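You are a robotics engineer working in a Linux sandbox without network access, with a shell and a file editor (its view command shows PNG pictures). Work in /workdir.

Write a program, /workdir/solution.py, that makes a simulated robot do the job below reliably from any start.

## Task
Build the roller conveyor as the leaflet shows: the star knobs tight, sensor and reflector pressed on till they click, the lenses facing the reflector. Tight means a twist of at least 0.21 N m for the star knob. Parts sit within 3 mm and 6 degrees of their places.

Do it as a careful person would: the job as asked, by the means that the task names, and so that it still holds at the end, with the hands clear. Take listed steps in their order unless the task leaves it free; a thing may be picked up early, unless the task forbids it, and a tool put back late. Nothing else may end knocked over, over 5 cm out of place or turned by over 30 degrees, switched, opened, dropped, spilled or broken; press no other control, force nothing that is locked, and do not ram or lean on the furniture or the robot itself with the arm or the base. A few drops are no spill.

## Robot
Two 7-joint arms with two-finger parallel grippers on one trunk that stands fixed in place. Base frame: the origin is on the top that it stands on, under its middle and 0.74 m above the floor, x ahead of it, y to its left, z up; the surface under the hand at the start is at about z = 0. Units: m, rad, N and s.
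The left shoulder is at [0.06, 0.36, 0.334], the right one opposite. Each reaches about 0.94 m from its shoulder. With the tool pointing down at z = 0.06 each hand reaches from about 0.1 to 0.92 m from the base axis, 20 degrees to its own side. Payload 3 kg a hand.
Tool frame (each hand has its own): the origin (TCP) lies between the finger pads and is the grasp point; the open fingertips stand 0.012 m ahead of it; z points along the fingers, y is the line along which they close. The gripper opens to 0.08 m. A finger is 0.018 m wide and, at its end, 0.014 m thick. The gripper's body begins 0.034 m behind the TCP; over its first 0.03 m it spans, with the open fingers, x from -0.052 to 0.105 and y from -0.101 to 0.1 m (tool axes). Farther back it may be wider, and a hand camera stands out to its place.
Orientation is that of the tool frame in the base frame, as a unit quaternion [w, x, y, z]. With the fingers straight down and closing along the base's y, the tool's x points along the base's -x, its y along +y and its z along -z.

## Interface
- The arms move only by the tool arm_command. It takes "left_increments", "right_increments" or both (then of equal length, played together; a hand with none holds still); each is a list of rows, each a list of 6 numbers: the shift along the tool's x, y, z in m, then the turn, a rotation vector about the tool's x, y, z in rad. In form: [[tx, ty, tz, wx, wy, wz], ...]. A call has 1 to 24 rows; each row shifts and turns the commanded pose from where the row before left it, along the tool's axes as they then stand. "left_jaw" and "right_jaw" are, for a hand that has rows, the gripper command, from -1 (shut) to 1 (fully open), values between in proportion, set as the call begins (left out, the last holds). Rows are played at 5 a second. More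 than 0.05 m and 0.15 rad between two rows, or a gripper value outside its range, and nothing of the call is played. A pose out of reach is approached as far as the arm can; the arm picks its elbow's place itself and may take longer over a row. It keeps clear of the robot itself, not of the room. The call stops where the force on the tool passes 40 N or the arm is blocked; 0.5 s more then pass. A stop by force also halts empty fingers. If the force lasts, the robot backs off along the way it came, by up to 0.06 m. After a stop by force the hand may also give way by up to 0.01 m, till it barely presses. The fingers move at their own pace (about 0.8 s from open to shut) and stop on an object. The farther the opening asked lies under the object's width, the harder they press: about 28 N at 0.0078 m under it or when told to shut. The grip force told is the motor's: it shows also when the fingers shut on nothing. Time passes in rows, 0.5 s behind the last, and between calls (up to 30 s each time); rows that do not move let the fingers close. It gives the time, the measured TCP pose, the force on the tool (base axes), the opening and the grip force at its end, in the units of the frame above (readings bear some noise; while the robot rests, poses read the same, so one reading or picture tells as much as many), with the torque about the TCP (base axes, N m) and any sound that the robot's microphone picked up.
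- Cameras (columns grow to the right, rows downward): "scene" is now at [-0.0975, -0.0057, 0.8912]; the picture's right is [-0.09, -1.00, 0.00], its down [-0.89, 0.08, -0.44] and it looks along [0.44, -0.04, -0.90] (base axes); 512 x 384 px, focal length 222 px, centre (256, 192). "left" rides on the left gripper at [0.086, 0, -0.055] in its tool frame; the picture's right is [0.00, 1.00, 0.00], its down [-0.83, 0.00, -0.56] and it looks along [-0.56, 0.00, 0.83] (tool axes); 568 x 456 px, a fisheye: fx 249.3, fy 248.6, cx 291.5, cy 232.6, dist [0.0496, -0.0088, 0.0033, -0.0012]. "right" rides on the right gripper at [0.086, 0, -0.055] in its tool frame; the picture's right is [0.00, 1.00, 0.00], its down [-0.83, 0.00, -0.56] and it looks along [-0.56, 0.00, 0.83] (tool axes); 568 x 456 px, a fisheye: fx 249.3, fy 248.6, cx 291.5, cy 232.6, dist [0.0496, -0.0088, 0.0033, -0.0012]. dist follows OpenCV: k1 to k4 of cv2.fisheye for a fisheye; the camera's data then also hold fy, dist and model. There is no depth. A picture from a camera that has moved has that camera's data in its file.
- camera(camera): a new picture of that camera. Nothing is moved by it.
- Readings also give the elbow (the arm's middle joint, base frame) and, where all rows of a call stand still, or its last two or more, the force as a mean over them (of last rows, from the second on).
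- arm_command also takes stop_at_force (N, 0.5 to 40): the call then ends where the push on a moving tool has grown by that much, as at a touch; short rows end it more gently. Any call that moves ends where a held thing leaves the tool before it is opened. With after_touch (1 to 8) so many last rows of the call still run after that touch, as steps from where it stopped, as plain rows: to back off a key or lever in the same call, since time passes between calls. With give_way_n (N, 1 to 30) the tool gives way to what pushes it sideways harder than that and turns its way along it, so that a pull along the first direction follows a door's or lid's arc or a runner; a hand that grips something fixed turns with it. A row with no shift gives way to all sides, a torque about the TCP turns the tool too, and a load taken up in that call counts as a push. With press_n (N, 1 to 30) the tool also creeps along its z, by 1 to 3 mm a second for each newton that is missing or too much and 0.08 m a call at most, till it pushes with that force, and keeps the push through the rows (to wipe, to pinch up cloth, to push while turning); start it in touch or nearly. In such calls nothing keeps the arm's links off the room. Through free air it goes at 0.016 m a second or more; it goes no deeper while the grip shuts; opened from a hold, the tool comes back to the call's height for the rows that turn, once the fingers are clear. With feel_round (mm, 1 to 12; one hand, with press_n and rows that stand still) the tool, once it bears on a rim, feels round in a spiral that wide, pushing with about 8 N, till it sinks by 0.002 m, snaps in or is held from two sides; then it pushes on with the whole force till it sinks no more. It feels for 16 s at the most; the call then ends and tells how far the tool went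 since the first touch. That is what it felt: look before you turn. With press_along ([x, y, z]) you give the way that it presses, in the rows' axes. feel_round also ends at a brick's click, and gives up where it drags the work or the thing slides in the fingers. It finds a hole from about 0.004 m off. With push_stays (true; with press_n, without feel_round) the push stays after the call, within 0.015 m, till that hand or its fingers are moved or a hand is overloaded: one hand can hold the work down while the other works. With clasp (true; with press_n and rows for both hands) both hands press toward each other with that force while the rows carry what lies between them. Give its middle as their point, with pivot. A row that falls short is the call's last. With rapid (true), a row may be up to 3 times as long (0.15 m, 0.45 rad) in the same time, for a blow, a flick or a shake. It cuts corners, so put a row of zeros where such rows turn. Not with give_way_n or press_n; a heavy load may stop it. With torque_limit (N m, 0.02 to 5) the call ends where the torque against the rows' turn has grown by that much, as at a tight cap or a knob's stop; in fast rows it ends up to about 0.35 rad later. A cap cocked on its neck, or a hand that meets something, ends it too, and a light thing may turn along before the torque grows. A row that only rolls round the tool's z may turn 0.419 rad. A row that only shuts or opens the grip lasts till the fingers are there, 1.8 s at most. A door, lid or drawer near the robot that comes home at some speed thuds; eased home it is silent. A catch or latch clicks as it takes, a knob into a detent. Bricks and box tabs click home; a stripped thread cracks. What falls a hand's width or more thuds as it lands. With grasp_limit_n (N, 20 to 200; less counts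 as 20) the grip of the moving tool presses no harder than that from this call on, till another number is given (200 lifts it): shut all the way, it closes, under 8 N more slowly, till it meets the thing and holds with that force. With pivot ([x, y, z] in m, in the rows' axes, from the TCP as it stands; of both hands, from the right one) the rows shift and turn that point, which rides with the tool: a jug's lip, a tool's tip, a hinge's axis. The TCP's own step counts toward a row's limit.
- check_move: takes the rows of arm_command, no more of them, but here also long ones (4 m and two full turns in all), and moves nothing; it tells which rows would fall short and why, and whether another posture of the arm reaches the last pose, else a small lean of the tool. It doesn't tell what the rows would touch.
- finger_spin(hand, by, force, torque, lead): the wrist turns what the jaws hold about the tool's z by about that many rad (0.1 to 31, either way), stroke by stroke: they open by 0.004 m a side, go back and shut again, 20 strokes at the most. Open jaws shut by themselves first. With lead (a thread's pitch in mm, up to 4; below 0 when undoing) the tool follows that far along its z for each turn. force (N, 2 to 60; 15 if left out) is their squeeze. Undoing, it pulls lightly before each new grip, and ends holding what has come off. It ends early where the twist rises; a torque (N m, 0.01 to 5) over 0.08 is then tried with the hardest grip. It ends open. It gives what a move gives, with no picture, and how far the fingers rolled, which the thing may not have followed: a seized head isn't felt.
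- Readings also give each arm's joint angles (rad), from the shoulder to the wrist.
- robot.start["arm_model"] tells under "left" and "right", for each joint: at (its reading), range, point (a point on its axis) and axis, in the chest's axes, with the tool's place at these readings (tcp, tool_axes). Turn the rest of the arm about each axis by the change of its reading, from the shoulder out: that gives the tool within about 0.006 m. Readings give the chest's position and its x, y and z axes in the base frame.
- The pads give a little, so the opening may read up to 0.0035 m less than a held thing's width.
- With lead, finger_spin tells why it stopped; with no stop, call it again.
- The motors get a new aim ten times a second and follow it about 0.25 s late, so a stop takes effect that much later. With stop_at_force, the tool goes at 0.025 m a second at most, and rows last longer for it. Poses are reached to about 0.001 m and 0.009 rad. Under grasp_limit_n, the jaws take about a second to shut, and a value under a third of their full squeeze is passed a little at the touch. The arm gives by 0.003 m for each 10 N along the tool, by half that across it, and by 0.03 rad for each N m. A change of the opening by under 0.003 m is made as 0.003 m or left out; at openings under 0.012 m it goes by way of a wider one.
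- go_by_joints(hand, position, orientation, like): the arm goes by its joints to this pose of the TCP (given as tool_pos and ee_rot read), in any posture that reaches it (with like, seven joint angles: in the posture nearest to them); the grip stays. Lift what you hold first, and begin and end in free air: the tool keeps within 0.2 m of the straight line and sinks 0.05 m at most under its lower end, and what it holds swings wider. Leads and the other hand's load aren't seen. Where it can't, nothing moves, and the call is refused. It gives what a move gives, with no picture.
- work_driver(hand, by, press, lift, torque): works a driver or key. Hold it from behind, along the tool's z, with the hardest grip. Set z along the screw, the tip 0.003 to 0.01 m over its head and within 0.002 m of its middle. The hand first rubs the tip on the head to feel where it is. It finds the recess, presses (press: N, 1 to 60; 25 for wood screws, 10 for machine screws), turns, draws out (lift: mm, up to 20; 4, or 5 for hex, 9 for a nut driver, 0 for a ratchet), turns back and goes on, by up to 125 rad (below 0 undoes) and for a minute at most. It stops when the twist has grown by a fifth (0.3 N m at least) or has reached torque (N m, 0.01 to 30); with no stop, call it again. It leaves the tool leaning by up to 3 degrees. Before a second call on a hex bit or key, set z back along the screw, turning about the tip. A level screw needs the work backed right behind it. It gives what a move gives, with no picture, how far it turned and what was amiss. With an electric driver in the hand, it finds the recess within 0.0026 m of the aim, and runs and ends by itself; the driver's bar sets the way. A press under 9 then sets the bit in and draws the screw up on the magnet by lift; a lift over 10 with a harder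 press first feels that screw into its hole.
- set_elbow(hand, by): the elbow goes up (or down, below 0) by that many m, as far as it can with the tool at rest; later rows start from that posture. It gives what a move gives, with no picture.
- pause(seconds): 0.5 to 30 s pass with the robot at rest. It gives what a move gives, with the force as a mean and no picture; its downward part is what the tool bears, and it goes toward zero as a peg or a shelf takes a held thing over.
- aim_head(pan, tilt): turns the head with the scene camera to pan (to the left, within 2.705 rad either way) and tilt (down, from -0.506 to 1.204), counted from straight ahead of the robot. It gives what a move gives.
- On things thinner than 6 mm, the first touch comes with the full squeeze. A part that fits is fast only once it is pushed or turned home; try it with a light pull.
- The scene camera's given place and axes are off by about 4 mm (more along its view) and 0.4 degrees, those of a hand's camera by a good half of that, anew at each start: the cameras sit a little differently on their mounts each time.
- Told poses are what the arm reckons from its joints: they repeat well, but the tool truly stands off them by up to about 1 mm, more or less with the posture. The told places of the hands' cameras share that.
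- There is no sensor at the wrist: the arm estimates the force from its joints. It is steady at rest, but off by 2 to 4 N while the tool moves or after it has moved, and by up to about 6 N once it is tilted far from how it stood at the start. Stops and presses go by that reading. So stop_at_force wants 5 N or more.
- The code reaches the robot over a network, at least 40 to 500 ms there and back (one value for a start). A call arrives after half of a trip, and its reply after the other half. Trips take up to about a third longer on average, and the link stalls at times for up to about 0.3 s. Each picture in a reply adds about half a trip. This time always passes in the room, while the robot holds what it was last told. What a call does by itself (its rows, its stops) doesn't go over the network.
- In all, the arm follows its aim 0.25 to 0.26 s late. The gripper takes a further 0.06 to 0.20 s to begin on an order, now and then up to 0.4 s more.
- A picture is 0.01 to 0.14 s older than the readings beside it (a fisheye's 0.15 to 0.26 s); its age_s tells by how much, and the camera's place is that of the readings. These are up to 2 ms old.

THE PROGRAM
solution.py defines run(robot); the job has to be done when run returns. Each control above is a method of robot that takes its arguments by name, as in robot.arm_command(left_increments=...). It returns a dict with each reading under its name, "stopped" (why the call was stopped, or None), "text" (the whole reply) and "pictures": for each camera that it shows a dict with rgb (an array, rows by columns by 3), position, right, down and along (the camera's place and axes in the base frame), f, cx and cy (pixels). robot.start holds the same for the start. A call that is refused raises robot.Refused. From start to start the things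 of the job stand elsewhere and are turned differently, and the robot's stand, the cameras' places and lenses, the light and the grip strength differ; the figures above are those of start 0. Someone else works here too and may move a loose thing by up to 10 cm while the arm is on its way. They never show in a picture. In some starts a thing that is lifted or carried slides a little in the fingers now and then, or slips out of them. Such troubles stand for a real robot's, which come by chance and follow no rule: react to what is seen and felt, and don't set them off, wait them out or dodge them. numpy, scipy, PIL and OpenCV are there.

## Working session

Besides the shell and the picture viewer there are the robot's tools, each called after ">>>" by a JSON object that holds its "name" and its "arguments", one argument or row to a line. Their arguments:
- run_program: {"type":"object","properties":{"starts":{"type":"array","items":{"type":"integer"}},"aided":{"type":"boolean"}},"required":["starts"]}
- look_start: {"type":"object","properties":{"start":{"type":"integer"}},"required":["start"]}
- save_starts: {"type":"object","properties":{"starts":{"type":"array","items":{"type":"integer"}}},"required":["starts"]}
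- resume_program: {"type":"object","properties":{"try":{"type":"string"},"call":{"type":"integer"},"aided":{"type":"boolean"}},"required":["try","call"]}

Start 0 reads:
time: 0.0
left_tool_pos: [0.4664, 0.2626, 0.3128]
left_ee_rot: [0.0, -0.001, 1.0, 0.0]
left_force: [0.0, 0.0, 0.0]
left_ft_torque: [0.0, 0.0, 0.0]
left_width: 0.08
left_finger_force: 0.1
left_joint angles: [0.127, -0.374, 0.103, 2.513, 0.044, 1.0, 0.201]
left_elbow: [0.0212, 0.3567, 0.6579]
right_tool_pos: [0.6237, -0.1403, 0.3107]
right_ee_rot: [0.0, 0.001, 1.0, 0.0]
right_force: [0.0, 0.0, 0.0]
right_ft_torque: [0.0, 0.0, 0.0]
right_width: 0.08
right_finger_force: 0.0
right_joint angles: [0.276, 0.19, 0.101, 1.88, -0.023, 1.072, 0.387]
right_elbow: [0.193, -0.314, 0.6292]
chest position: [-0.0, 0.0, 0.3339]
chest axes: [[1.0, 0.0, 0.0], [0.0, 1.0, 0.0], [0.0, 0.0, 1.0]]
head pan, tilt: [-0.091, 1.114]
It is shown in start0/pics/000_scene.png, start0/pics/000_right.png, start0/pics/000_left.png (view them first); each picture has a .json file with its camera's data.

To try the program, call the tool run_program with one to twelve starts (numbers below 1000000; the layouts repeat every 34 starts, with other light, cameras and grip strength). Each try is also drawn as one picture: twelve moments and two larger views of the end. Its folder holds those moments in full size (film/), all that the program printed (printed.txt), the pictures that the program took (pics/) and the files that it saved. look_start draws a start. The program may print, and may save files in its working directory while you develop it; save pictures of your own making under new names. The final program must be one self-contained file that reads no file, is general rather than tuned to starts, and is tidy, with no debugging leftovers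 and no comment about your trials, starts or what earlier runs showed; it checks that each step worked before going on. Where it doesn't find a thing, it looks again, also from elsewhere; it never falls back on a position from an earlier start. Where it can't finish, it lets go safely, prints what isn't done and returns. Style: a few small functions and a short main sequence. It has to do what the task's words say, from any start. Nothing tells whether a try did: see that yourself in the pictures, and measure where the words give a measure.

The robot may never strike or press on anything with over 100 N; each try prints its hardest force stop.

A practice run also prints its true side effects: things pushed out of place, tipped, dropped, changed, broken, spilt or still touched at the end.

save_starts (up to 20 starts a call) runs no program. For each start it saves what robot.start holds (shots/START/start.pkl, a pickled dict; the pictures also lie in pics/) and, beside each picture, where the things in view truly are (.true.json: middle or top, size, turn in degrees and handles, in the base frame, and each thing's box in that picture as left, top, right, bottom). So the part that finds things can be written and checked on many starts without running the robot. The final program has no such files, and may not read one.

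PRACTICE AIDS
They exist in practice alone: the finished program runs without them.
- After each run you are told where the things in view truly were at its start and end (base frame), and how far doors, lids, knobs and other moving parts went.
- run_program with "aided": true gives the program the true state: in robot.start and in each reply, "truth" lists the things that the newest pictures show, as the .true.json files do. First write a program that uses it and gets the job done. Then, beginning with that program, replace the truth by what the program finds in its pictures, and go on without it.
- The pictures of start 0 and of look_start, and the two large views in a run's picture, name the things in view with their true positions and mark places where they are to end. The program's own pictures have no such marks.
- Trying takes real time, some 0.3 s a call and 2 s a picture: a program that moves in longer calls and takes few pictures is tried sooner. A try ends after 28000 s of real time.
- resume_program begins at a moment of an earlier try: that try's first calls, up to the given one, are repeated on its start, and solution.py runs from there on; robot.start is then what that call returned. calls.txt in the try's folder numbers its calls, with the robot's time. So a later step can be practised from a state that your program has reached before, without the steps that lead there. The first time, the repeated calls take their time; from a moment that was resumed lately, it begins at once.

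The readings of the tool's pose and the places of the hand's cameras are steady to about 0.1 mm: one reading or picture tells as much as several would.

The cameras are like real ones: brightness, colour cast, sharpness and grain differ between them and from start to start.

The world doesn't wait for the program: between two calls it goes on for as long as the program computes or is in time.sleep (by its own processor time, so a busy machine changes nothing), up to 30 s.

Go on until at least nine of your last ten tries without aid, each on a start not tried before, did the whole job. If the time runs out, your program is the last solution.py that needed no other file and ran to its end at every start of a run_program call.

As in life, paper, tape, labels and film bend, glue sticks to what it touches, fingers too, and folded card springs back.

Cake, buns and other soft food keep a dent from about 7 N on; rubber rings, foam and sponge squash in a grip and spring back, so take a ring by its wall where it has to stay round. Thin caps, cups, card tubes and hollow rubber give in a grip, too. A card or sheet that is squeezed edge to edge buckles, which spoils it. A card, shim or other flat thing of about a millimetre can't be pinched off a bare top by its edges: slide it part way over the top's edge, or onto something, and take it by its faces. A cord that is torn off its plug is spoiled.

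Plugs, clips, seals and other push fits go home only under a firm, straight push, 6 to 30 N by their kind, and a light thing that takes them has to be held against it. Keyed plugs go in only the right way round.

```bash
cd /workdir; ls -laR . | head -60; cat start0/pics/*.json; nproc; free -g; python3 -c "import cv2, scipy, numpy; print(cv2.__version__, scipy.__version__, numpy.__version__)"
```

```text
.:
total 16
drwxr-xr-x  4 agent agent 4096 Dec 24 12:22 .
drwxr-xr-x 22 root  root  4096 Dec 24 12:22 ..
drwxr-xr-x  2 agent agent 4096 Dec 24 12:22 pics
drwxr-xr-x  3 agent agent 4096 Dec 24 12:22 start0

./pics:
total 8
drwxr-xr-x 2 agent agent 4096 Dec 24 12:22 .
drwxr-xr-x 4 agent agent 4096 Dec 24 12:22 ..

./start0:
total 12
drwxr-xr-x 3 agent agent 4096 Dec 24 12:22 .
drwxr-xr-x 4 agent agent 4096 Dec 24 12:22 ..
drwxr-xr-x 2 agent agent 4096 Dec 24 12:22 pics

./start0/pics:
total 1024
drwxr-xr-x 2 agent agent   4096 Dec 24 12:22 .
drwxr-xr-x 3 agent agent   4096 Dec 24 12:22 ..
-rw-r--r-- 1 agent agent    271 Jan  1  1970 000_left.json
-rw-r--r-- 1 agent agent 301750 Jan  1  1970 000_left.png
-rw-r--r-- 1 agent agent    270 Jan  1  1970 000_right.json
-rw-r--r-- 1 agent agent 414243 Jan  1  1970 000_right.png
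-rw-r--r-- 1 agent agent    200 Jan  1  1970 000_scene.json
-rw-r--r-- 1 agent agent 303381 Jan  1  1970 000_scene.png
{"position": [0.3807, 0.2628, 0.3676], "right": [-0.0029, 1.0, -0.001], "down": [0.8272, 0.003, 0.5619], "along": [0.5619, 0.0008, -0.8272], "f": 249.3, "cx": 291.5, "cy": 232.6, "fy": 248.6, "dist": [0.0496, -0.0088, 0.0033, -0.0012], "model": "fisheye", "age_s": 0.199}{"position": [0.537, -0.1395, 0.3656], "right": [0.0, 1.0, -0.0014], "down": [0.8266, 0.0007, 0.5628], "along": [0.5628, -0.0011, -0.8266], "f": 249.3, "cx": 291.5, "cy": 232.6, "fy": 248.6, "dist": [0.0496, -0.0088, 0.0033, -0.0012], "model": "fisheye", "age_s": 0.198}{"position": [-0.0975, -0.0057, 0.8912], "right": [-0.0903, -0.9959, 0.0], "down": [-0.8936, 0.081, -0.4416], "along": [0.4398, -0.0399, -0.8972], "f": 221.7, "cx": 256.0, "cy": 192.0, "age_s": 0.111}2
               total        used        free      shared  buff/cache   available
Mem:               3           0           3           0           0           3
Swap:              0           0           0
4.12.0 1.16.1 2.3.5
```

View /workdir/start0/pics/000_scene.png

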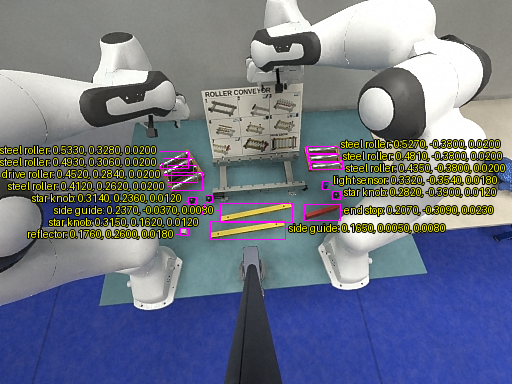

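View /workdir/start0/pics/000_right.png

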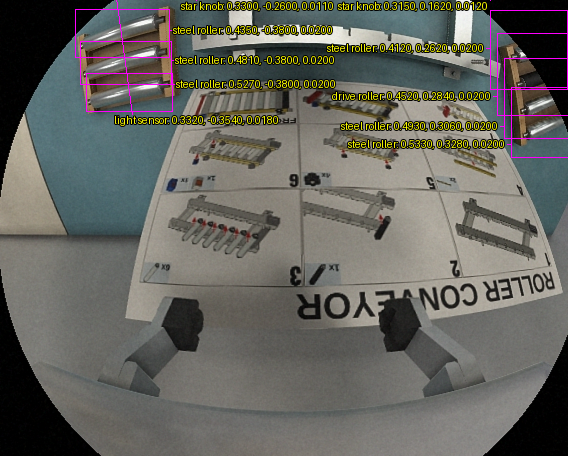

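View /workdir/start0/pics/000_left.png

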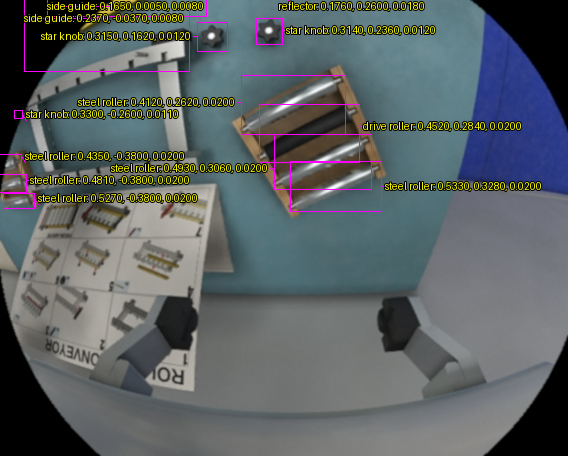

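>>> {"name": "save_starts", "arguments": {
  "starts": [0,1,2,3,4,5,6,7,8,9,10,11,12,13,14,15,16,17,18,19]
}}

```text
shots/0: start.pkl, pics/000_scene.true.json, pics/000_right.true.json, pics/000_left.true.json
shots/1: start.pkl, pics/000_scene.true.json, pics/000_right.true.json, pics/000_left.true.json
shots/2: start.pkl, pics/000_scene.true.json, pics/000_right.true.json, pics/000_left.true.json
shots/3: start.pkl, pics/000_scene.true.json, pics/000_right.true.json, pics/000_left.true.json
shots/4: start.pkl, pics/000_scene.true.json, pics/000_right.true.json, pics/000_left.true.json
shots/5: start.pkl, pics/000_scene.true.json, pics/000_right.true.json, pics/000_left.true.json
shots/6: start.pkl, pics/000_scene.true.json, pics/000_right.true.json, pics/000_left.true.json
shots/7: start.pkl, pics/000_scene.true.json, pics/000_right.true.json, pics/000_left.true.json
shots/8: start.pkl, pics/000_scene.true.json, pics/000_right.true.json, pics/000_left.true.json
shots/9: start.pkl, pics/000_scene.true.json, pics/000_right.true.json, pics/000_left.true.json
shots/10: start.pkl, pics/000_scene.true.json, pics/000_right.true.json, pics/000_left.true.json
shots/11: start.pkl, pics/000_scene.true.json, pics/000_right.true.json, pics/000_left.true.json
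shots/12: start.pkl, pics/000_scene.true.json, pics/000_right.true.json, pics/000_left.true.json
shots/13: start.pkl, pics/000_scene.true.json, pics/000_right.true.json, pics/000_left.true.json
shots/14: start.pkl, pics/000_scene.true.json, pics/000_right.true.json, pics/000_left.true.json
shots/15: start.pkl, pics/000_scene.true.json, pics/000_right.true.json, pics/000_left.true.json
shots/16: start.pkl, pics/000_scene.true.json, pics/000_right.true.json, pics/000_left.true.json
shots/17: start.pkl, pics/000_scene.true.json, pics/000_right.true.json, pics/000_left.true.json
shots/18: start.pkl, pics/000_scene.true.json, pics/000_right.true.json, pics/000_left.true.json
shots/19: start.pkl, pics/000_scene.true.json, pics/000_right.true.json, pics/000_left.true.json
```

```bash
cd /workdir; ls -R shots/0; cat shots/0/pics/000_scene.true.json; echo; python3 -c "
import pickle
s=pickle.load(open('shots/0/start.pkl','rb'))
for k,v in s.items():
    if k!='pictures': print(k, repr(v))
for k,v in s['pictures'].items(): print(k, {a:(b if a!='rgb' else b.shape) for a,b in v.items()})
"
```

```text
shots/0:
pics
start.pkl

shots/0/pics:
000_left.json
000_left.png
000_left.true.json
000_right.json
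000_right.png
000_right.true.json
000_scene.json
000_scene.png
000_scene.true.json
{"time_s": 0.0, "things": [{"name": "drive roller", "centre": [0.452, 0.284, 0.02], "size": [0.148, 0.025, 0.025], "yaw": -62.0, "tilt": 0, "foot_top_z": [0.007, 0.032], "box": [167, 165, 197, 182]}, {"name": "steel roller", "centre": [0.412, 0.262, 0.02], "size": [0.148, 0.025, 0.025], "yaw": -62.0, "tilt": 0, "foot_top_z": [0.007, 0.032], "box": [171, 172, 202, 190]}, {"name": "steel roller", "centre": [0.493, 0.306, 0.02], "size": [0.148, 0.025, 0.025], "yaw": -62.0, "tilt": 0, "foot_top_z": [0.007, 0.032], "box": [163, 158, 193, 175]}, {"name": "steel roller", "centre": [0.533, 0.328, 0.02], "size": [0.148, 0.025, 0.025], "yaw": -62.0, "tilt": 0, "foot_top_z": [0.007, 0.032], "box": [159, 151, 188, 168]}, {"name": "steel roller", "centre": [0.435, -0.38, 0.02], "size": [0.148, 0.025, 0.025], "yaw": -90.0, "tilt": 0, "foot_top_z": [0.007, 0.032], "box": [310, 162, 342, 169]}, {"name": "steel roller", "centre": [0.481, -0.38, 0.02], "size": [0.148, 0.025, 0.025], "yaw": -90.0, "tilt": 0, "foot_top_z": [0.007, 0.032], "box": [308, 154, 339, 161]}, {"name": "steel roller", "centre": [0.527, -0.38, 0.02], "size": [0.148, 0.025, 0.025], "yaw": -90.0, "tilt": 0, "foot_top_z": [0.007, 0.032], "box": [306, 146, 337, 153]}, {"name": "side guide", "centre": [0.165, 0.005, 0.008], "size": [0.304, 0.02, 0.016], "yaw": -86.0, "tilt": 0, "foot_top_z": [0.0, 0.016], "box": [210, 221, 285, 239]}, {"name": "side guide", "centre": [0.237, -0.037, 0.008], "size": [0.304, 0.02, 0.016], "yaw": -83.0, "tilt": 0, "foot_top_z": [0.0, 0.016], "box": [220, 203, 292, 222]}, {"name": "end stop", "centre": [0.207, -0.309, 0.023], "size": [0.014, 0.148, 0.046], "yaw": 12.0, "tilt": 0, "foot_top_z": [0.0, 0.046], "box":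 [304, 204, 340, 220]}, {"name": "star knob", "centre": [0.314, 0.236, 0.012], "size": [0.032, 0.028, 0.023], "yaw": -71.0, "tilt": 0, "foot_top_z": [0.0, 0.023], "box": [188, 197, 196, 204]}, {"name": "star knob", "centre": [0.33, -0.26, 0.011], "size": [0.032, 0.028, 0.023], "yaw": -60.0, "tilt": 3, "foot_top_z": [-0.001, 0.024]}, {"name": "star knob", "centre": [0.315, 0.162, 0.012], "size": [0.032, 0.028, 0.023], "yaw": -60.0, "tilt": 0, "foot_top_z": [0.0, 0.023], "box": [205, 195, 212, 202]}, {"name": "star knob", "centre": [0.282, -0.39, 0.012], "size": [0.032, 0.028, 0.023], "yaw": -113.0, "tilt": 0, "foot_top_z": [0.0, 0.023], "box": [332, 191, 340, 199]}, {"name": "light sensor", "centre": [0.332, -0.354, 0.018], "size": [0.02, 0.018, 0.036], "yaw": -112.0, "tilt": 0, "foot_top_z": [0.0, 0.036], "box": [322, 181, 329, 189]}, {"name": "reflector", "centre": [0.176, 0.26, 0.018], "size": [0.02, 0.018, 0.036], "yaw": -100.0, "tilt": 0, "foot_top_z": [0.0, 0.036], "box": [180, 228, 188, 235]}]}
stopped None
text 'time: 0.0\nleft_tool_pos: [0.4664, 0.2626, 0.3128]\nleft_ee_rot: [0.0, -0.001, 1.0, 0.0]\nleft_force: [0.0, 0.0, 0.0]\nleft_ft_torque: [0.0, 0.0, 0.0]\nleft_width: 0.08\nleft_finger_force: 0.1\nleft_joint angles: [0.127, -0.374, 0.103, 2.513, 0.044, 1.0, 0.201]\nleft_elbow: [0.0212, 0.3567, 0.6579]\nright_tool_pos: [0.6237, -0.1403, 0.3107]\nright_ee_rot: [0.0, 0.001, 1.0, 0.0]\nright_force: [0.0, 0.0, 0.0]\nright_ft_torque: [0.0, 0.0, 0.0]\nright_width: 0.08\nright_finger_force: 0.0\nright_joint angles: [0.276, 0.19, 0.101, 1.88, -0.023, 1.072, 0.387]\nright_elbow: [0.193, -0.314, 0.6292]\nchest position: [-0.0, 0.0, 0.3339]\nchest axes: [[1.0, 0.0, 0.0], [0.0, 1.0, 0.0], [0.0, 0.0, 1.0]]\nhead pan, tilt: [-0.091, 1.114]'
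time 0.0
left_tool_pos [0.4664, 0.2626, 0.3128]
left_ee_rot [0.0, -0.001, 1.0, 0.0]
left_force [0.0, 0.0, 0.0]
left_ft_torque [0.0, 0.0, 0.0]
left_width 0.08
left_finger_force 0.1
left_joint angles [0.127, -0.374, 0.103, 2.513, 0.044, 1.0, 0.201]
left_elbow [0.0212, 0.3567, 0.6579]
right_tool_pos [0.6237, -0.1403, 0.3107]
right_ee_rot [0.0, 0.001, 1.0, 0.0]
right_force [0.0, 0.0, 0.0]
right_ft_torque [0.0, 0.0, 0.0]
right_width 0.08
right_finger_force 0.0
right_joint angles [0.276, 0.19, 0.101, 1.88, -0.023, 1.072, 0.387]
right_elbow [0.193, -0.314, 0.6292]
chest position [-0.0, 0.0, 0.3339]
chest axes [[1.0, 0.0, 0.0], [0.0, 1.0, 0.0], [0.0, 0.0, 1.0]]
head pan, tilt [-0.091, 1.114]
arm_model {'left': {'at': [0.12776, -0.37263, 0.1028, 2.51327, 0.04416, 0.9999, 0.20159], 'range': [[-2.86234, 2.86234], [-1.72788, 1.72788], [-2.86234, 2.86234], [0.10472, 3.03687], [-2.86234, 2.86234], [-0.57596, 3.12414], [-3.64774, 2.07694]], 'point': [[0.06, 0.36, 0.0], [0.06, 0.36, 0.0], [-0.0541, 0.3747, 0.2943], [0.0206, 0.3565, 0.3242], [0.3802, 0.2801, 0.186], [0.3802, 0.2801, 0.186], [0.4664, 0.2627, 0.0789]], 'axis': [[0.0, 0.0, -1.0], [0.1273, 0.9919, 0.0], [0.3612, -0.0464, -0.9313], [0.2215, 0.9744, 0.0374], [-0.8246, 0.1667, 0.5406], [0.1983, 0.9801, 0.0003], [0.0003, -0.0004, 1.0]], 'slides': [False, False, False, False, False, False, False], 'tcp': [0.4664, 0.2627, -0.0211], 'tool_axes': [[-1.0, -0.0019, 0.0003], [-0.0019, 1.0, 0.0004], [-0.0003, 0.0004, -1.0]]}, 'right': {'at': [0.27576, 0.18989, 0.10193, 1.88042, -0.02199, 1.07198, 0.38729], 'range': [[-2.86234, 2.86234], [-1.72788, 1.72788], [-2.86234, 2.86234], [0.10472, 3.03687], [-2.86234, 2.86234], [-0.57596, 3.12414], [-3.64774, 2.07694]], 'point': [[0.06, -0.36, 0.0], [0.06, -0.36, 0.0], [0.1174, -0.3438, 0.3104],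 [0.1927, -0.3137, 0.2949], [0.5423, -0.1734, 0.1837], [0.5423, -0.1734, 0.1837], [0.6238, -0.1403, 0.0768]], 'axis': [[0.0, 0.0, 1.0], [-0.2723, 0.9622, 0.0], [0.1817, 0.0514, 0.982], [-0.3671, 0.93, 0.0192], [0.8136, 0.331, -0.478], [-0.3769, 0.9263, -0.0001], [0.0003, 0.0001, -1.0]], 'slides': [False, False, False, False, False, False, False], 'tcp': [0.6239, -0.1403, -0.0232], 'tool_axes': [[-1.0, 0.0009, -0.0003], [0.0009, 1.0, 0.0001], [0.0003, 0.0001, -1.0]]}}
scene {'position': array([-0.0975, -0.0057,  0.8912]), 'right': array([-0.0903, -0.9959,  0.    ]), 'down': array([-0.8936,  0.081 , -0.4416]), 'along': array([ 0.4398, -0.0399, -0.8972]), 'f': 221.7, 'cx': 256.0, 'cy': 192.0, 'age_s': 0.111, 'rgb': (384, 512, 3)}
right {'position': array([ 0.537 , -0.1395,  0.3656]), 'right': array([ 0.    ,  1.    , -0.0014]), 'down': array([8.266e-01, 7.000e-04, 5.628e-01]), 'along': array([ 0.5628, -0.0011, -0.8266]), 'f': 249.3, 'cx': 291.5, 'cy': 232.6, 'fy': 248.6, 'dist': array([ 0.0496, -0.0088,  0.0033, -0.0012]), 'model': 'fisheye', 'age_s': 0.198, 'rgb': (456, 568, 3)}
left {'position': array([0.3807, 0.2628, 0.3676]), 'right': array([-0.0029,  1.    , -0.001 ]), 'down': array([0.8272, 0.003 , 0.5619]), 'along': array([ 5.619e-01,  8.000e-04, -8.272e-01]), 'f': 249.3, 'cx': 291.5, 'cy': 232.6, 'fy': 248.6, 'dist': array([ 0.0496, -0.0088,  0.0033, -0.0012]), 'model': 'fisheye', 'age_s': 0.199, 'rgb': (456, 568, 3)}
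```

>>> {"name": "save_starts", "arguments": {
  "starts": [20,21,22,23,24,25,26,27,28,29,30,31,32,33]
}}

```text
shots/20: start.pkl, pics/000_scene.true.json, pics/000_right.true.json, pics/000_left.true.json
shots/21: start.pkl, pics/000_scene.true.json, pics/000_right.true.json, pics/000_left.true.json
shots/22: start.pkl, pics/000_scene.true.json, pics/000_right.true.json, pics/000_left.true.json
shots/23: start.pkl, pics/000_scene.true.json, pics/000_right.true.json, pics/000_left.true.json
shots/24: start.pkl, pics/000_scene.true.json, pics/000_right.true.json, pics/000_left.true.json
shots/25: start.pkl, pics/000_scene.true.json, pics/000_right.true.json, pics/000_left.true.json
shots/26: start.pkl, pics/000_scene.true.json, pics/000_right.true.json, pics/000_left.true.json
shots/27: start.pkl, pics/000_scene.true.json, pics/000_right.true.json, pics/000_left.true.json
shots/28: start.pkl, pics/000_scene.true.json, pics/000_right.true.json, pics/000_left.true.json
shots/29: start.pkl, pics/000_scene.true.json, pics/000_right.true.json, pics/000_left.true.json
shots/30: start.pkl, pics/000_scene.true.json, pics/000_right.true.json, pics/000_left.true.json
shots/31: start.pkl, pics/000_scene.true.json, pics/000_right.true.json, pics/000_left.true.json
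shots/32: start.pkl, pics/000_scene.true.json, pics/000_right.true.json, pics/000_left.true.json
shots/33: start.pkl, pics/000_scene.true.json, pics/000_right.true.json, pics/000_left.true.json
```

```bash
cd /workdir; mkdir -p dev v; cat > dev/mont.py <<'E'
import sys, cv2, numpy as np
def mont(ims, cols, out, scale=1.0):
    ims=[cv2.resize(i,None,fx=scale,fy=scale,interpolation=cv2.INTER_CUBIC if scale>1 else cv2.INTER_AREA) if scale!=1 else i for i in ims]
    h=max(i.shape[0] for i in ims); w=max(i.shape[1] for i in ims)
    rows=(len(ims)+cols-1)//cols
    M=np.zeros((rows*h,cols*w,3),np.uint8)
    for k,i in enumerate(ims):
        M[k//cols*h:k//cols*h+i.shape[0],k%cols*w:k%cols*w+i.shape[1]]=i
    cv2.imwrite(out,M)
if __name__=='__main__':
    mont([cv2.imread(f) for f in sys.argv[4:]],int(sys.argv[2]),sys.argv[1],float(sys.argv[3]))
E
python3 - <<'E'
import sys; sys.path.insert(0,'dev')
from mont import *
import pickle
ims=[]
for s in range(12):
    st=pickle.load(open(f'shots/{s}/start.pkl','rb'))
    im=st['pictures']['scene']['rgb'][50:290,110:400,::-1].copy()
    cv2.putText(im,str(s),(5,15),0,0.5,(0,0,255),1)
    ims.append(im)
mont(ims,4,'v/a.png',1.7)
st=pickle.load(open(f'shots/0/start.pkl','rb'))
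cv2.imwrite('v/b.png',cv2.resize(st['pictures']['right']['rgb'][::-1,::-1,::-1][100:400,0:460],None,fx=3.5,fy=3.5,interpolation=cv2.INTER_CUBIC))
E
```

```text
(no output)
```

View /workdir/v/a.png

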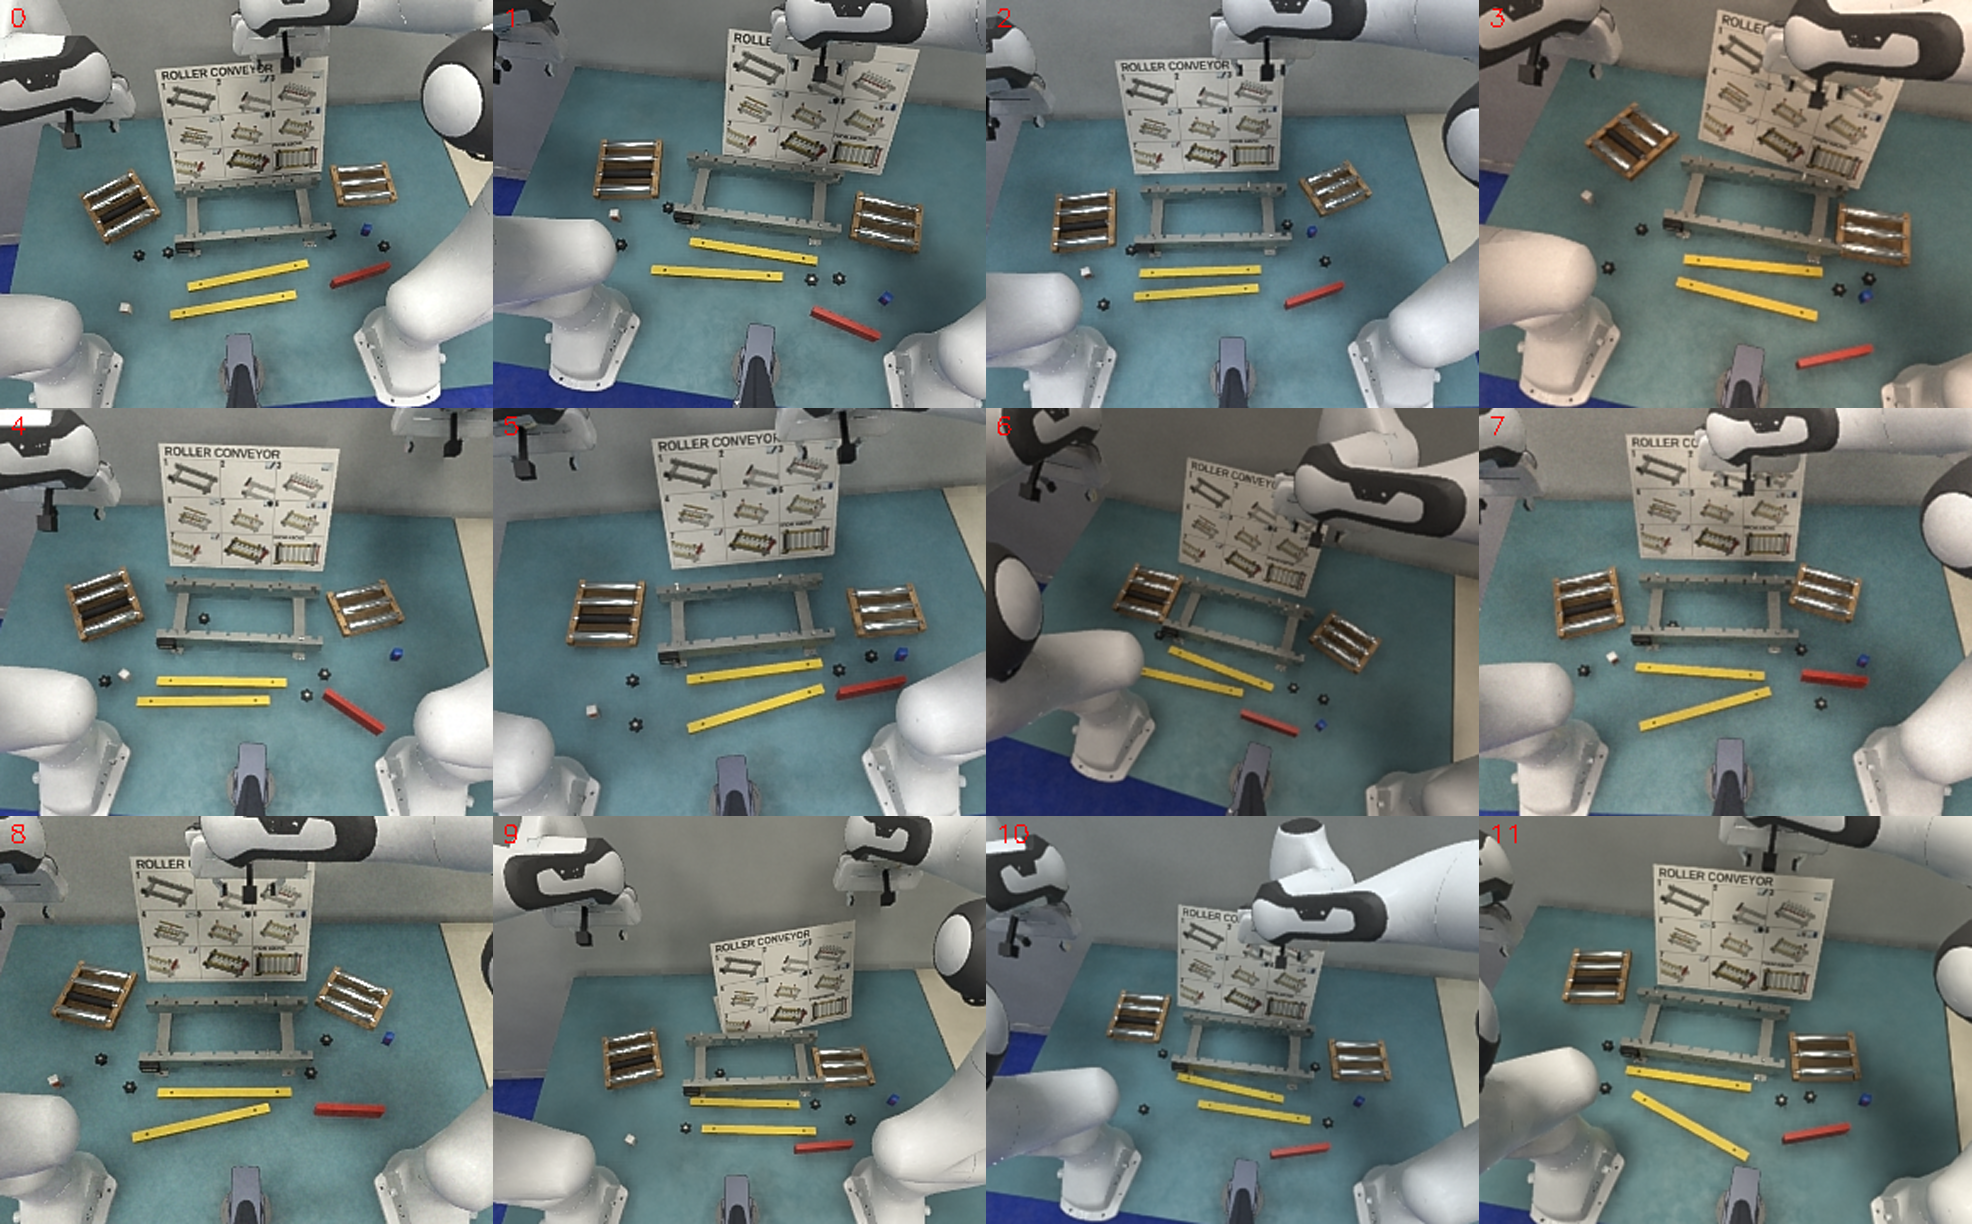

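View /workdir/v/b.png

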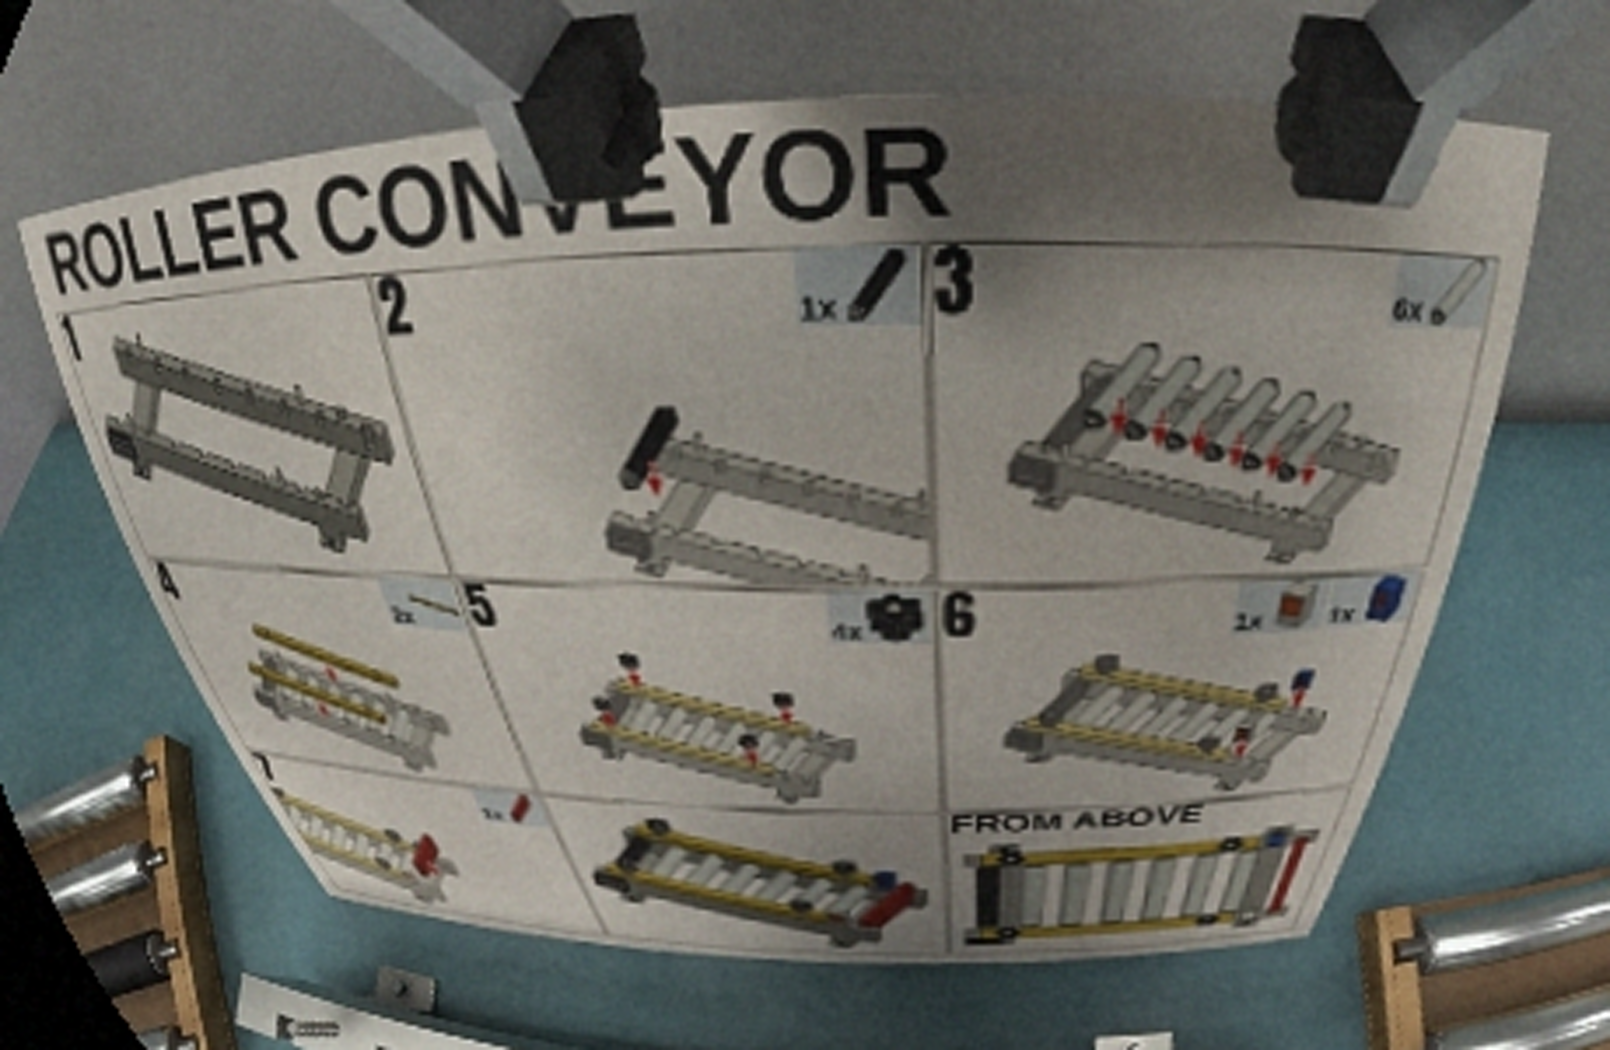

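```bash
cd /workdir; python3 - <<'E'
import sys; sys.path.insert(0,'dev')
from mont import *
import pickle, json
for nm,rg in (('a',range(12,24)),('b',range(24,34))):
  ims=[]
  for s in rg:
    st=pickle.load(open(f'shots/{s}/start.pkl','rb'))
    im=st['pictures']['scene']['rgb'][50:290,110:400,::-1].copy()
    cv2.putText(im,str(s),(5,15),0,0.5,(0,0,255),1)
    ims.append(im)
  mont(ims,4,f'v/{nm}.png',1.7)
for s in range(34):
    T={}
    for c in ('scene','left','right'):
        for t in json.load(open(f'shots/{s}/pics/000_{c}.true.json'))['things']:
            T[(t['name'],tuple(t['centre']))]=t
    st=pickle.load(open(f'shots/{s}/start.pkl','rb'))
    print(s,len(T),st['left_tool_pos'],st['right_tool_pos'],st['head pan, tilt'], st['pictures']['scene']['f'], st['pictures']['left']['f'])
    print('    ', ' '.join(f"{t['name'][:2]+t['name'].split()[-1][0]}({t['centre'][0]:.2f},{t['centre'][1]:.2f},{t['yaw']:.0f}{'' if t['tilt']==0 else ' T%d'%t['tilt']})" for t in T.values() if t['name']!='steel roller'))
E
```

```text
0 16 [0.4664, 0.2626, 0.3128] [0.6237, -0.1403, 0.3107] [-0.091, 1.114] 221.7 249.3
     drr(0.45,0.28,-62) sig(0.17,0.01,-86) sig(0.24,-0.04,-83) ens(0.21,-0.31,12) stk(0.31,0.24,-71) stk(0.33,-0.26,-60 T3) stk(0.32,0.16,-60) stk(0.28,-0.39,-113) lis(0.33,-0.35,-112) rer(0.18,0.26,-100)
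1 16 [0.4605, 0.5207, 0.3171] [0.5775, -0.0429, 0.2865] [0.155, 1.145] 237.7 249.3
     drr(0.43,0.39,-81) sig(0.20,0.12,-85) sig(0.27,0.04,-91) ens(0.12,-0.18,-15) stk(0.23,0.35,-80) stk(0.21,-0.10,-79) stk(0.35,0.27,-100) stk(0.22,-0.16,-56) lis(0.19,-0.27,-126) rer(0.31,0.39,-80)
2 16 [0.4934, 0.4492, 0.2975] [0.5758, -0.0733, 0.352] [-0.016, 1.103] 219.4 249.3
     drr(0.40,0.39,-84) sig(0.20,0.09,-87) sig(0.26,0.08,-89) ens(0.19,-0.20,18) stk(0.18,0.31,-120) stk(0.39,-0.15,-98) stk(0.32,0.26,-102) stk(0.28,-0.24,-109) lis(0.36,-0.22,-78) rer(0.26,0.36,-69)
3 16 [0.4125, 0.3869, 0.3649] [0.5141, -0.0287, 0.3011] [0.206, 1.126] 253.8 249.3
     drr(0.52,0.40,-119) sig(0.19,0.03,-93) sig(0.27,0.03,-84) ens(0.10,-0.17,23) stk(0.20,0.33,-87) stk(0.25,-0.16,-90) stk(0.30,0.29,-86) stk(0.29,-0.23,-91) lis(0.24,-0.22,-65) rer(0.35,0.43,-114)
4 16 [0.4649, 0.3699, 0.3005] [0.6946, -0.3605, 0.3001] [0.052, 1.122] 232.7 249.3
     drr(0.42,0.39,-63) sig(0.18,0.12,-87) sig(0.23,0.08,-88) ens(0.17,-0.22,-34) stk(0.22,0.35,-98) stk(0.26,-0.16,-91) stk(0.40,0.14,-100) stk(0.21,-0.12,-119) lis(0.32,-0.34,-95) rer(0.23,0.30,-123)
5 16 [0.5816, 0.2843, 0.3422] [0.5614, -0.2297, 0.3458] [-0.096, 1.115] 249.8 249.3
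     drr(0.44,0.27,-97) sig(0.19,-0.07,-78) sig(0.28,-0.07,-88) ens(0.21,-0.31,6) stk(0.18,0.19,-112) stk(0.26,-0.26,-75) stk(0.28,0.20,-61) stk(0.28,-0.34,-68) lis(0.28,-0.40,-104) rer(0.21,0.28,-83)
6 16 [0.406, 0.5185, 0.3822] [0.4852, 0.0029, 0.3413] [0.278, 1.105] 205.9 249.3
     drr(0.41,0.44,-90) sig(0.20,0.23,-87) sig(0.26,0.16,-96) ens(0.15,-0.01,-3) stk(0.27,0.43,-117) stk(0.26,-0.05,-79) stk(0.31,0.35,-86) stk(0.25,-0.13,-76) lis(0.18,-0.14,-127) rer(0.23,0.51,-60)
7 16 [0.4618, 0.4405, 0.3212] [0.5816, -0.0229, 0.2763] [0.017, 1.131] 235.5 249.3
     drr(0.41,0.37,-74) sig(0.16,0.06,-73) sig(0.25,0.08,-93) ens(0.23,-0.23,-6) stk(0.24,0.35,-98) stk(0.31,-0.17,-102) stk(0.37,0.15,-92) stk(0.18,-0.20,-120) lis(0.28,-0.31,-111) rer(0.28,0.28,-53)
8 16 [0.5053, 0.4175, 0.3195] [0.5251, -0.009, 0.3531] [-0.009, 1.094] 244.1 249.3
     drr(0.51,0.39,-105) sig(0.19,0.10,-77) sig(0.26,0.05,-90) ens(0.21,-0.23,-3) stk(0.35,0.34,-113) stk(0.31,-0.15,-88) stk(0.27,0.26,-90) stk(0.40,-0.20,-94) lis(0.40,-0.35,-116) rer(0.29,0.43,-63)
9 16 [0.5809, 0.2979, 0.3508] [0.6945, -0.3598, 0.3512] [-0.031, 1.03] 200.0 249.3
     drr(0.42,0.30,-77) sig(0.21,-0.06,-93) sig(0.29,-0.03,-94) ens(0.15,-0.23,3) stk(0.22,0.13,-118) stk(0.27,-0.23,-56) stk(0.38,0.04,-97) stk(0.23,-0.31,-70) lis(0.28,-0.44,-126) rer(0.19,0.27,-120)
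10 16 [0.4364, 0.5104, 0.3412] [0.5155, -0.02, 0.3024] [0.138, 1.065] 199.0 249.3
     drr(0.47,0.39,-89) sig(0.22,-0.00,-91) sig(0.28,0.07,-96) ens(0.13,-0.13,15) stk(0.19,0.29,-117) stk(0.38,-0.17,-108) stk(0.36,0.28,-102) stk(0.22,-0.20,-67) lis(0.29,-0.28,-113) rer(0.25,0.44,-82)
11 16 [0.3643, 0.5646, 0.3038] [0.6065, 0.0368, 0.3731] [0.161, 1.094] 236.2 249.3
     drr(0.52,0.47,-82) sig(0.17,0.14,-110) sig(0.28,0.17,-90) ens(0.19,-0.14,19) stk(0.33,0.38,-90) stk(0.26,-0.06,-118) stk(0.22,0.36,-69) stk(0.28,-0.12,-75) lis(0.29,-0.25,-100) rer(0.22,0.49,-65)
12 16 [0.5195, 0.2791, 0.3633] [0.5406, -0.213, 0.3201] [-0.112, 1.108] 235.7 249.3
     drr(0.41,0.24,-76) sig(0.18,-0.03,-77) sig(0.25,-0.03,-90) ens(0.21,-0.31,-18) stk(0.27,0.25,-106) stk(0.30,-0.27,-64) stk(0.24,0.17,-118) stk(0.31,-0.33,-92) lis(0.40,-0.29,-112) rer(0.17,0.21,-124)
13 16 [0.4252, 0.5062, 0.3709] [0.4848, 0.0208, 0.3623] [0.112, 1.124] 242.5 249.3
     drr(0.46,0.38,-82) sig(0.19,0.05,-92) sig(0.27,0.07,-96) ens(0.13,-0.12,16) stk(0.35,0.32,-93) stk(0.24,-0.12,-104) stk(0.24,0.27,-112) stk(0.24,-0.25,-100) lis(0.29,-0.36,-102) rer(0.25,0.41,-108)
14 16 [0.4935, 0.4315, 0.3296] [0.6045, -0.034, 0.3428] [0.227, 1.091] 191.8 249.3
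     drr(0.49,0.40,-73) sig(0.21,0.06,-86) sig(0.27,0.04,-93) ens(0.16,-0.13,-2) stk(0.40,0.26,-94) stk(0.36,-0.18,-116) stk(0.33,0.32,-90) stk(0.24,-0.16,-65) lis(0.31,-0.29,-124) rer(0.35,0.43,-127)
15 16 [0.4698, 0.452, 0.302] [0.6841, -0.0301, 0.2925] [0.122, 1.079] 244.8 249.3
     drr(0.40,0.33,-90) sig(0.16,0.03,-96) sig(0.24,0.05,-98) ens(0.24,-0.23,0) stk(0.23,0.25,-85) stk(0.29,-0.17,-84) stk(0.28,0.30,-102) stk(0.20,-0.23,-80) lis(0.28,-0.34,-86) rer(0.30,0.38,-91)
16 16 [0.4748, 0.3499, 0.2767] [0.4849, -0.0115, 0.3741] [0.037, 1.107] 247.7 249.3
     drr(0.49,0.41,-112) sig(0.17,0.06,-103) sig(0.24,0.09,-90) ens(0.23,-0.27,15) stk(0.24,0.32,-99) stk(0.38,-0.18,-84) stk(0.35,0.32,-115) stk(0.20,-0.13,-64) lis(0.40,-0.29,-81) rer(0.26,0.41,-72)
17 16 [0.494, 0.252, 0.2977] [0.6944, -0.3603, 0.2977] [-0.15, 1.11] 249.6 249.3
     drr(0.42,0.27,-71) sig(0.22,0.06,-89) sig(0.28,-0.07,-86) ens(0.19,-0.30,-20) stk(0.26,0.25,-88) stk(0.31,-0.28,-107) stk(0.29,0.18,-77) stk(0.33,-0.34,-102) lis(0.28,-0.42,-91) rer(0.19,0.25,-124)
18 16 [0.4444, 0.4536, 0.3205] [0.5577, -0.0655, 0.372] [0.152, 1.098] 241.1 249.3
     drr(0.46,0.40,-120) sig(0.18,0.11,-82) sig(0.26,0.03,-94) ens(0.21,-0.27,8) stk(0.29,0.35,-81) stk(0.15,-0.08,-116) stk(0.29,0.25,-104) stk(0.28,-0.26,-105) lis(0.36,-0.35,-70) rer(0.24,0.42,-118)
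19 16 [0.4654, 0.4844, 0.3389] [0.5807, 0.0053, 0.3132] [0.101, 1.091] 255.8 249.3
     drr(0.50,0.39,-106) sig(0.17,0.09,-93) sig(0.27,0.03,-90) ens(0.21,-0.20,16) stk(0.30,0.32,-108) stk(0.31,-0.18,-107) stk(0.23,0.24,-67) stk(0.28,-0.24,-87) lis(0.33,-0.30,-117) rer(0.38,0.34,-69)
20 16 [0.4255, 0.3677, 0.3659] [0.5338, -0.0583, 0.3817] [0.096, 1.073] 231.4 249.3
     drr(0.48,0.37,-63) sig(0.20,0.08,-79) sig(0.27,0.02,-87) ens(0.21,-0.20,10) stk(0.23,0.31,-77) stk(0.31,-0.17,-88) stk(0.30,0.29,-121) stk(0.29,-0.23,-100) lis(0.30,-0.34,-65) rer(0.26,0.36,-73)
21 16 [0.4683, 0.5113, 0.3801] [0.5542, -0.08, 0.3216] [0.126, 1.117] 237.3 249.3
     drr(0.42,0.41,-123) sig(0.18,0.09,-93) sig(0.26,0.03,-90) ens(0.10,-0.16,36) stk(0.21,0.29,-117) stk(0.27,-0.18,-66) stk(0.27,0.22,-95) stk(0.36,-0.17,-116) lis(0.17,-0.29,-88) rer(0.27,0.30,-98)
22 16 [0.4871, 0.421, 0.3805] [0.5684, -0.0316, 0.3614] [0.223, 1.084] 194.7 249.3
     drr(0.48,0.41,-106) sig(0.18,0.07,-79) sig(0.28,0.04,-92) ens(0.22,-0.24,-20) stk(0.28,0.33,-90) stk(0.31,-0.18,-117) stk(0.34,0.30,-67) stk(0.29,-0.26,-92) lis(0.31,-0.35,-102) rer(0.23,0.33,-75)
23 16 [0.4316, 0.5143, 0.3397] [0.5224, 0.0249, 0.3765] [0.113, 1.096] 223.9 249.3
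     drr(0.43,0.40,-93) sig(0.20,0.10,-89) sig(0.26,0.07,-83) ens(0.23,-0.20,-17) stk(0.29,0.34,-95) stk(0.41,-0.04,-108) stk(0.34,0.26,-117) stk(0.29,-0.24,-100) lis(0.18,-0.30,-84) rer(0.31,0.46,-79)
24 16 [0.4063, 0.4128, 0.3751] [0.5556, -0.0465, 0.2765] [0.005, 1.072] 217.5 249.3
     drr(0.49,0.37,-90) sig(0.21,0.11,-89) sig(0.28,0.07,-93) ens(0.17,-0.21,16) stk(0.18,0.33,-66) stk(0.29,-0.17,-73) stk(0.36,0.31,-109) stk(0.29,-0.28,-55) lis(0.23,-0.31,-80) rer(0.29,0.37,-70)
25 16 [0.4848, 0.4968, 0.3627] [0.5938, -0.0335, 0.336] [0.07, 1.126] 209.8 249.3
     drr(0.44,0.40,-75) sig(0.19,0.10,-88) sig(0.25,0.02,-89) ens(0.17,-0.23,36) stk(0.17,0.29,-109) stk(0.29,-0.18,-115) stk(0.30,0.32,-65) stk(0.27,-0.23,-99) lis(0.29,-0.30,-109) rer(0.23,0.29,-66)
26 16 [0.508, 0.4159, 0.2731] [0.6942, -0.3598, 0.2733] [0.072, 1.115] 204.6 249.3
     drr(0.43,0.43,-113) sig(0.16,0.01,-79) sig(0.25,0.02,-98) ens(0.17,-0.23,-5) stk(0.23,0.30,-91) stk(0.24,0.23,-84) stk(0.29,-0.29,-81) lis(0.23,-0.21,-76) rer(0.23,0.34,-120) roh(0.45,0.42,-113)
27 16 [0.5242, 0.2496, 0.3739] [0.6489, -0.2396, 0.344] [-0.075, 1.096] 203.7 249.3
     drr(0.51,0.29,-96) sig(0.20,-0.01,-92) sig(0.26,-0.06,-89) ens(0.23,-0.38,4) stk(0.38,0.25,-112) stk(0.36,-0.30,-69) stk(0.36,0.15,-113) stk(0.20,-0.24,-72) rer(0.16,0.17,-98) lel(0.65,-0.08,-96)
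28 16 [0.5566, 0.4089, 0.3034] [0.5665, -0.0911, 0.3072] [0.045, 1.103] 234.3 249.3
     drr(0.42,0.39,-116) sig(0.19,0.10,-96) sig(0.26,0.07,-92) ens(0.23,-0.28,-11) stk(0.29,0.32,-117) stk(0.28,-0.17,-58) stk(0.26,0.26,-80) stk(0.36,-0.21,-63) lis(0.16,-0.24,-54) rer(0.26,0.44,-106)
29 16 [0.4424, 0.3658, 0.3776] [0.5316, -0.0171, 0.284] [0.155, 1.114] 263.6 249.3
     drr(0.51,0.38,-78) sig(0.20,0.08,-83) sig(0.28,0.07,-95) ens(0.12,-0.17,-15) stk(0.38,0.32,-86) stk(0.38,-0.04,-58) stk(0.33,0.29,-118) stk(0.21,-0.21,-89) lis(0.29,-0.30,-101) rer(0.30,0.38,-109)
30 16 [0.4245, 0.3951, 0.347] [0.4818, -0.0572, 0.3624] [0.202, 1.084] 255.4 249.3
     drr(0.42,0.40,-73) sig(0.21,0.15,-86) sig(0.27,0.04,-92) ens(0.17,-0.19,1) stk(0.16,0.29,-108) stk(0.22,-0.10,-67) stk(0.35,0.26,-107) stk(0.31,-0.29,-61) lis(0.21,-0.22,-97) rer(0.22,0.34,-106)
31 16 [0.4495, 0.4822, 0.3737] [0.4847, -0.0226, 0.3216] [0.014, 1.079] 251.2 249.3
     drr(0.40,0.38,-80) sig(0.19,-0.02,-92) sig(0.28,0.02,-94) ens(0.24,-0.27,9) stk(0.17,0.31,-128) stk(0.29,-0.17,-77) stk(0.24,0.29,-57) stk(0.30,-0.27,-103) lis(0.34,-0.20,-100) rer(0.26,0.40,-57)
32 16 [0.4841, 0.2048, 0.3235] [0.5255, -0.1592, 0.3546] [-0.042, 1.093] 193.1 249.3
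     drr(0.48,0.31,-120) sig(0.20,-0.03,-89) sig(0.26,-0.08,-84) ens(0.23,-0.33,4) stk(0.23,0.23,-75) stk(0.15,-0.17,-97) stk(0.30,0.19,-106) stk(0.32,-0.30,-83) lis(0.29,-0.39,-75) rer(0.16,0.23,-105)
33 16 [0.4424, 0.5259, 0.3825] [0.5921, -0.0541, 0.3456] [0.124, 1.11] 226.0 249.3
     drr(0.40,0.41,-87) sig(0.17,-0.02,-97) sig(0.24,0.06,-95) ens(0.23,-0.20,-6) stk(0.30,0.32,-72) stk(0.29,-0.18,-112) stk(0.23,0.25,-80) stk(0.28,-0.28,-75) lis(0.33,-0.27,-96) rer(0.28,0.43,-114)
```

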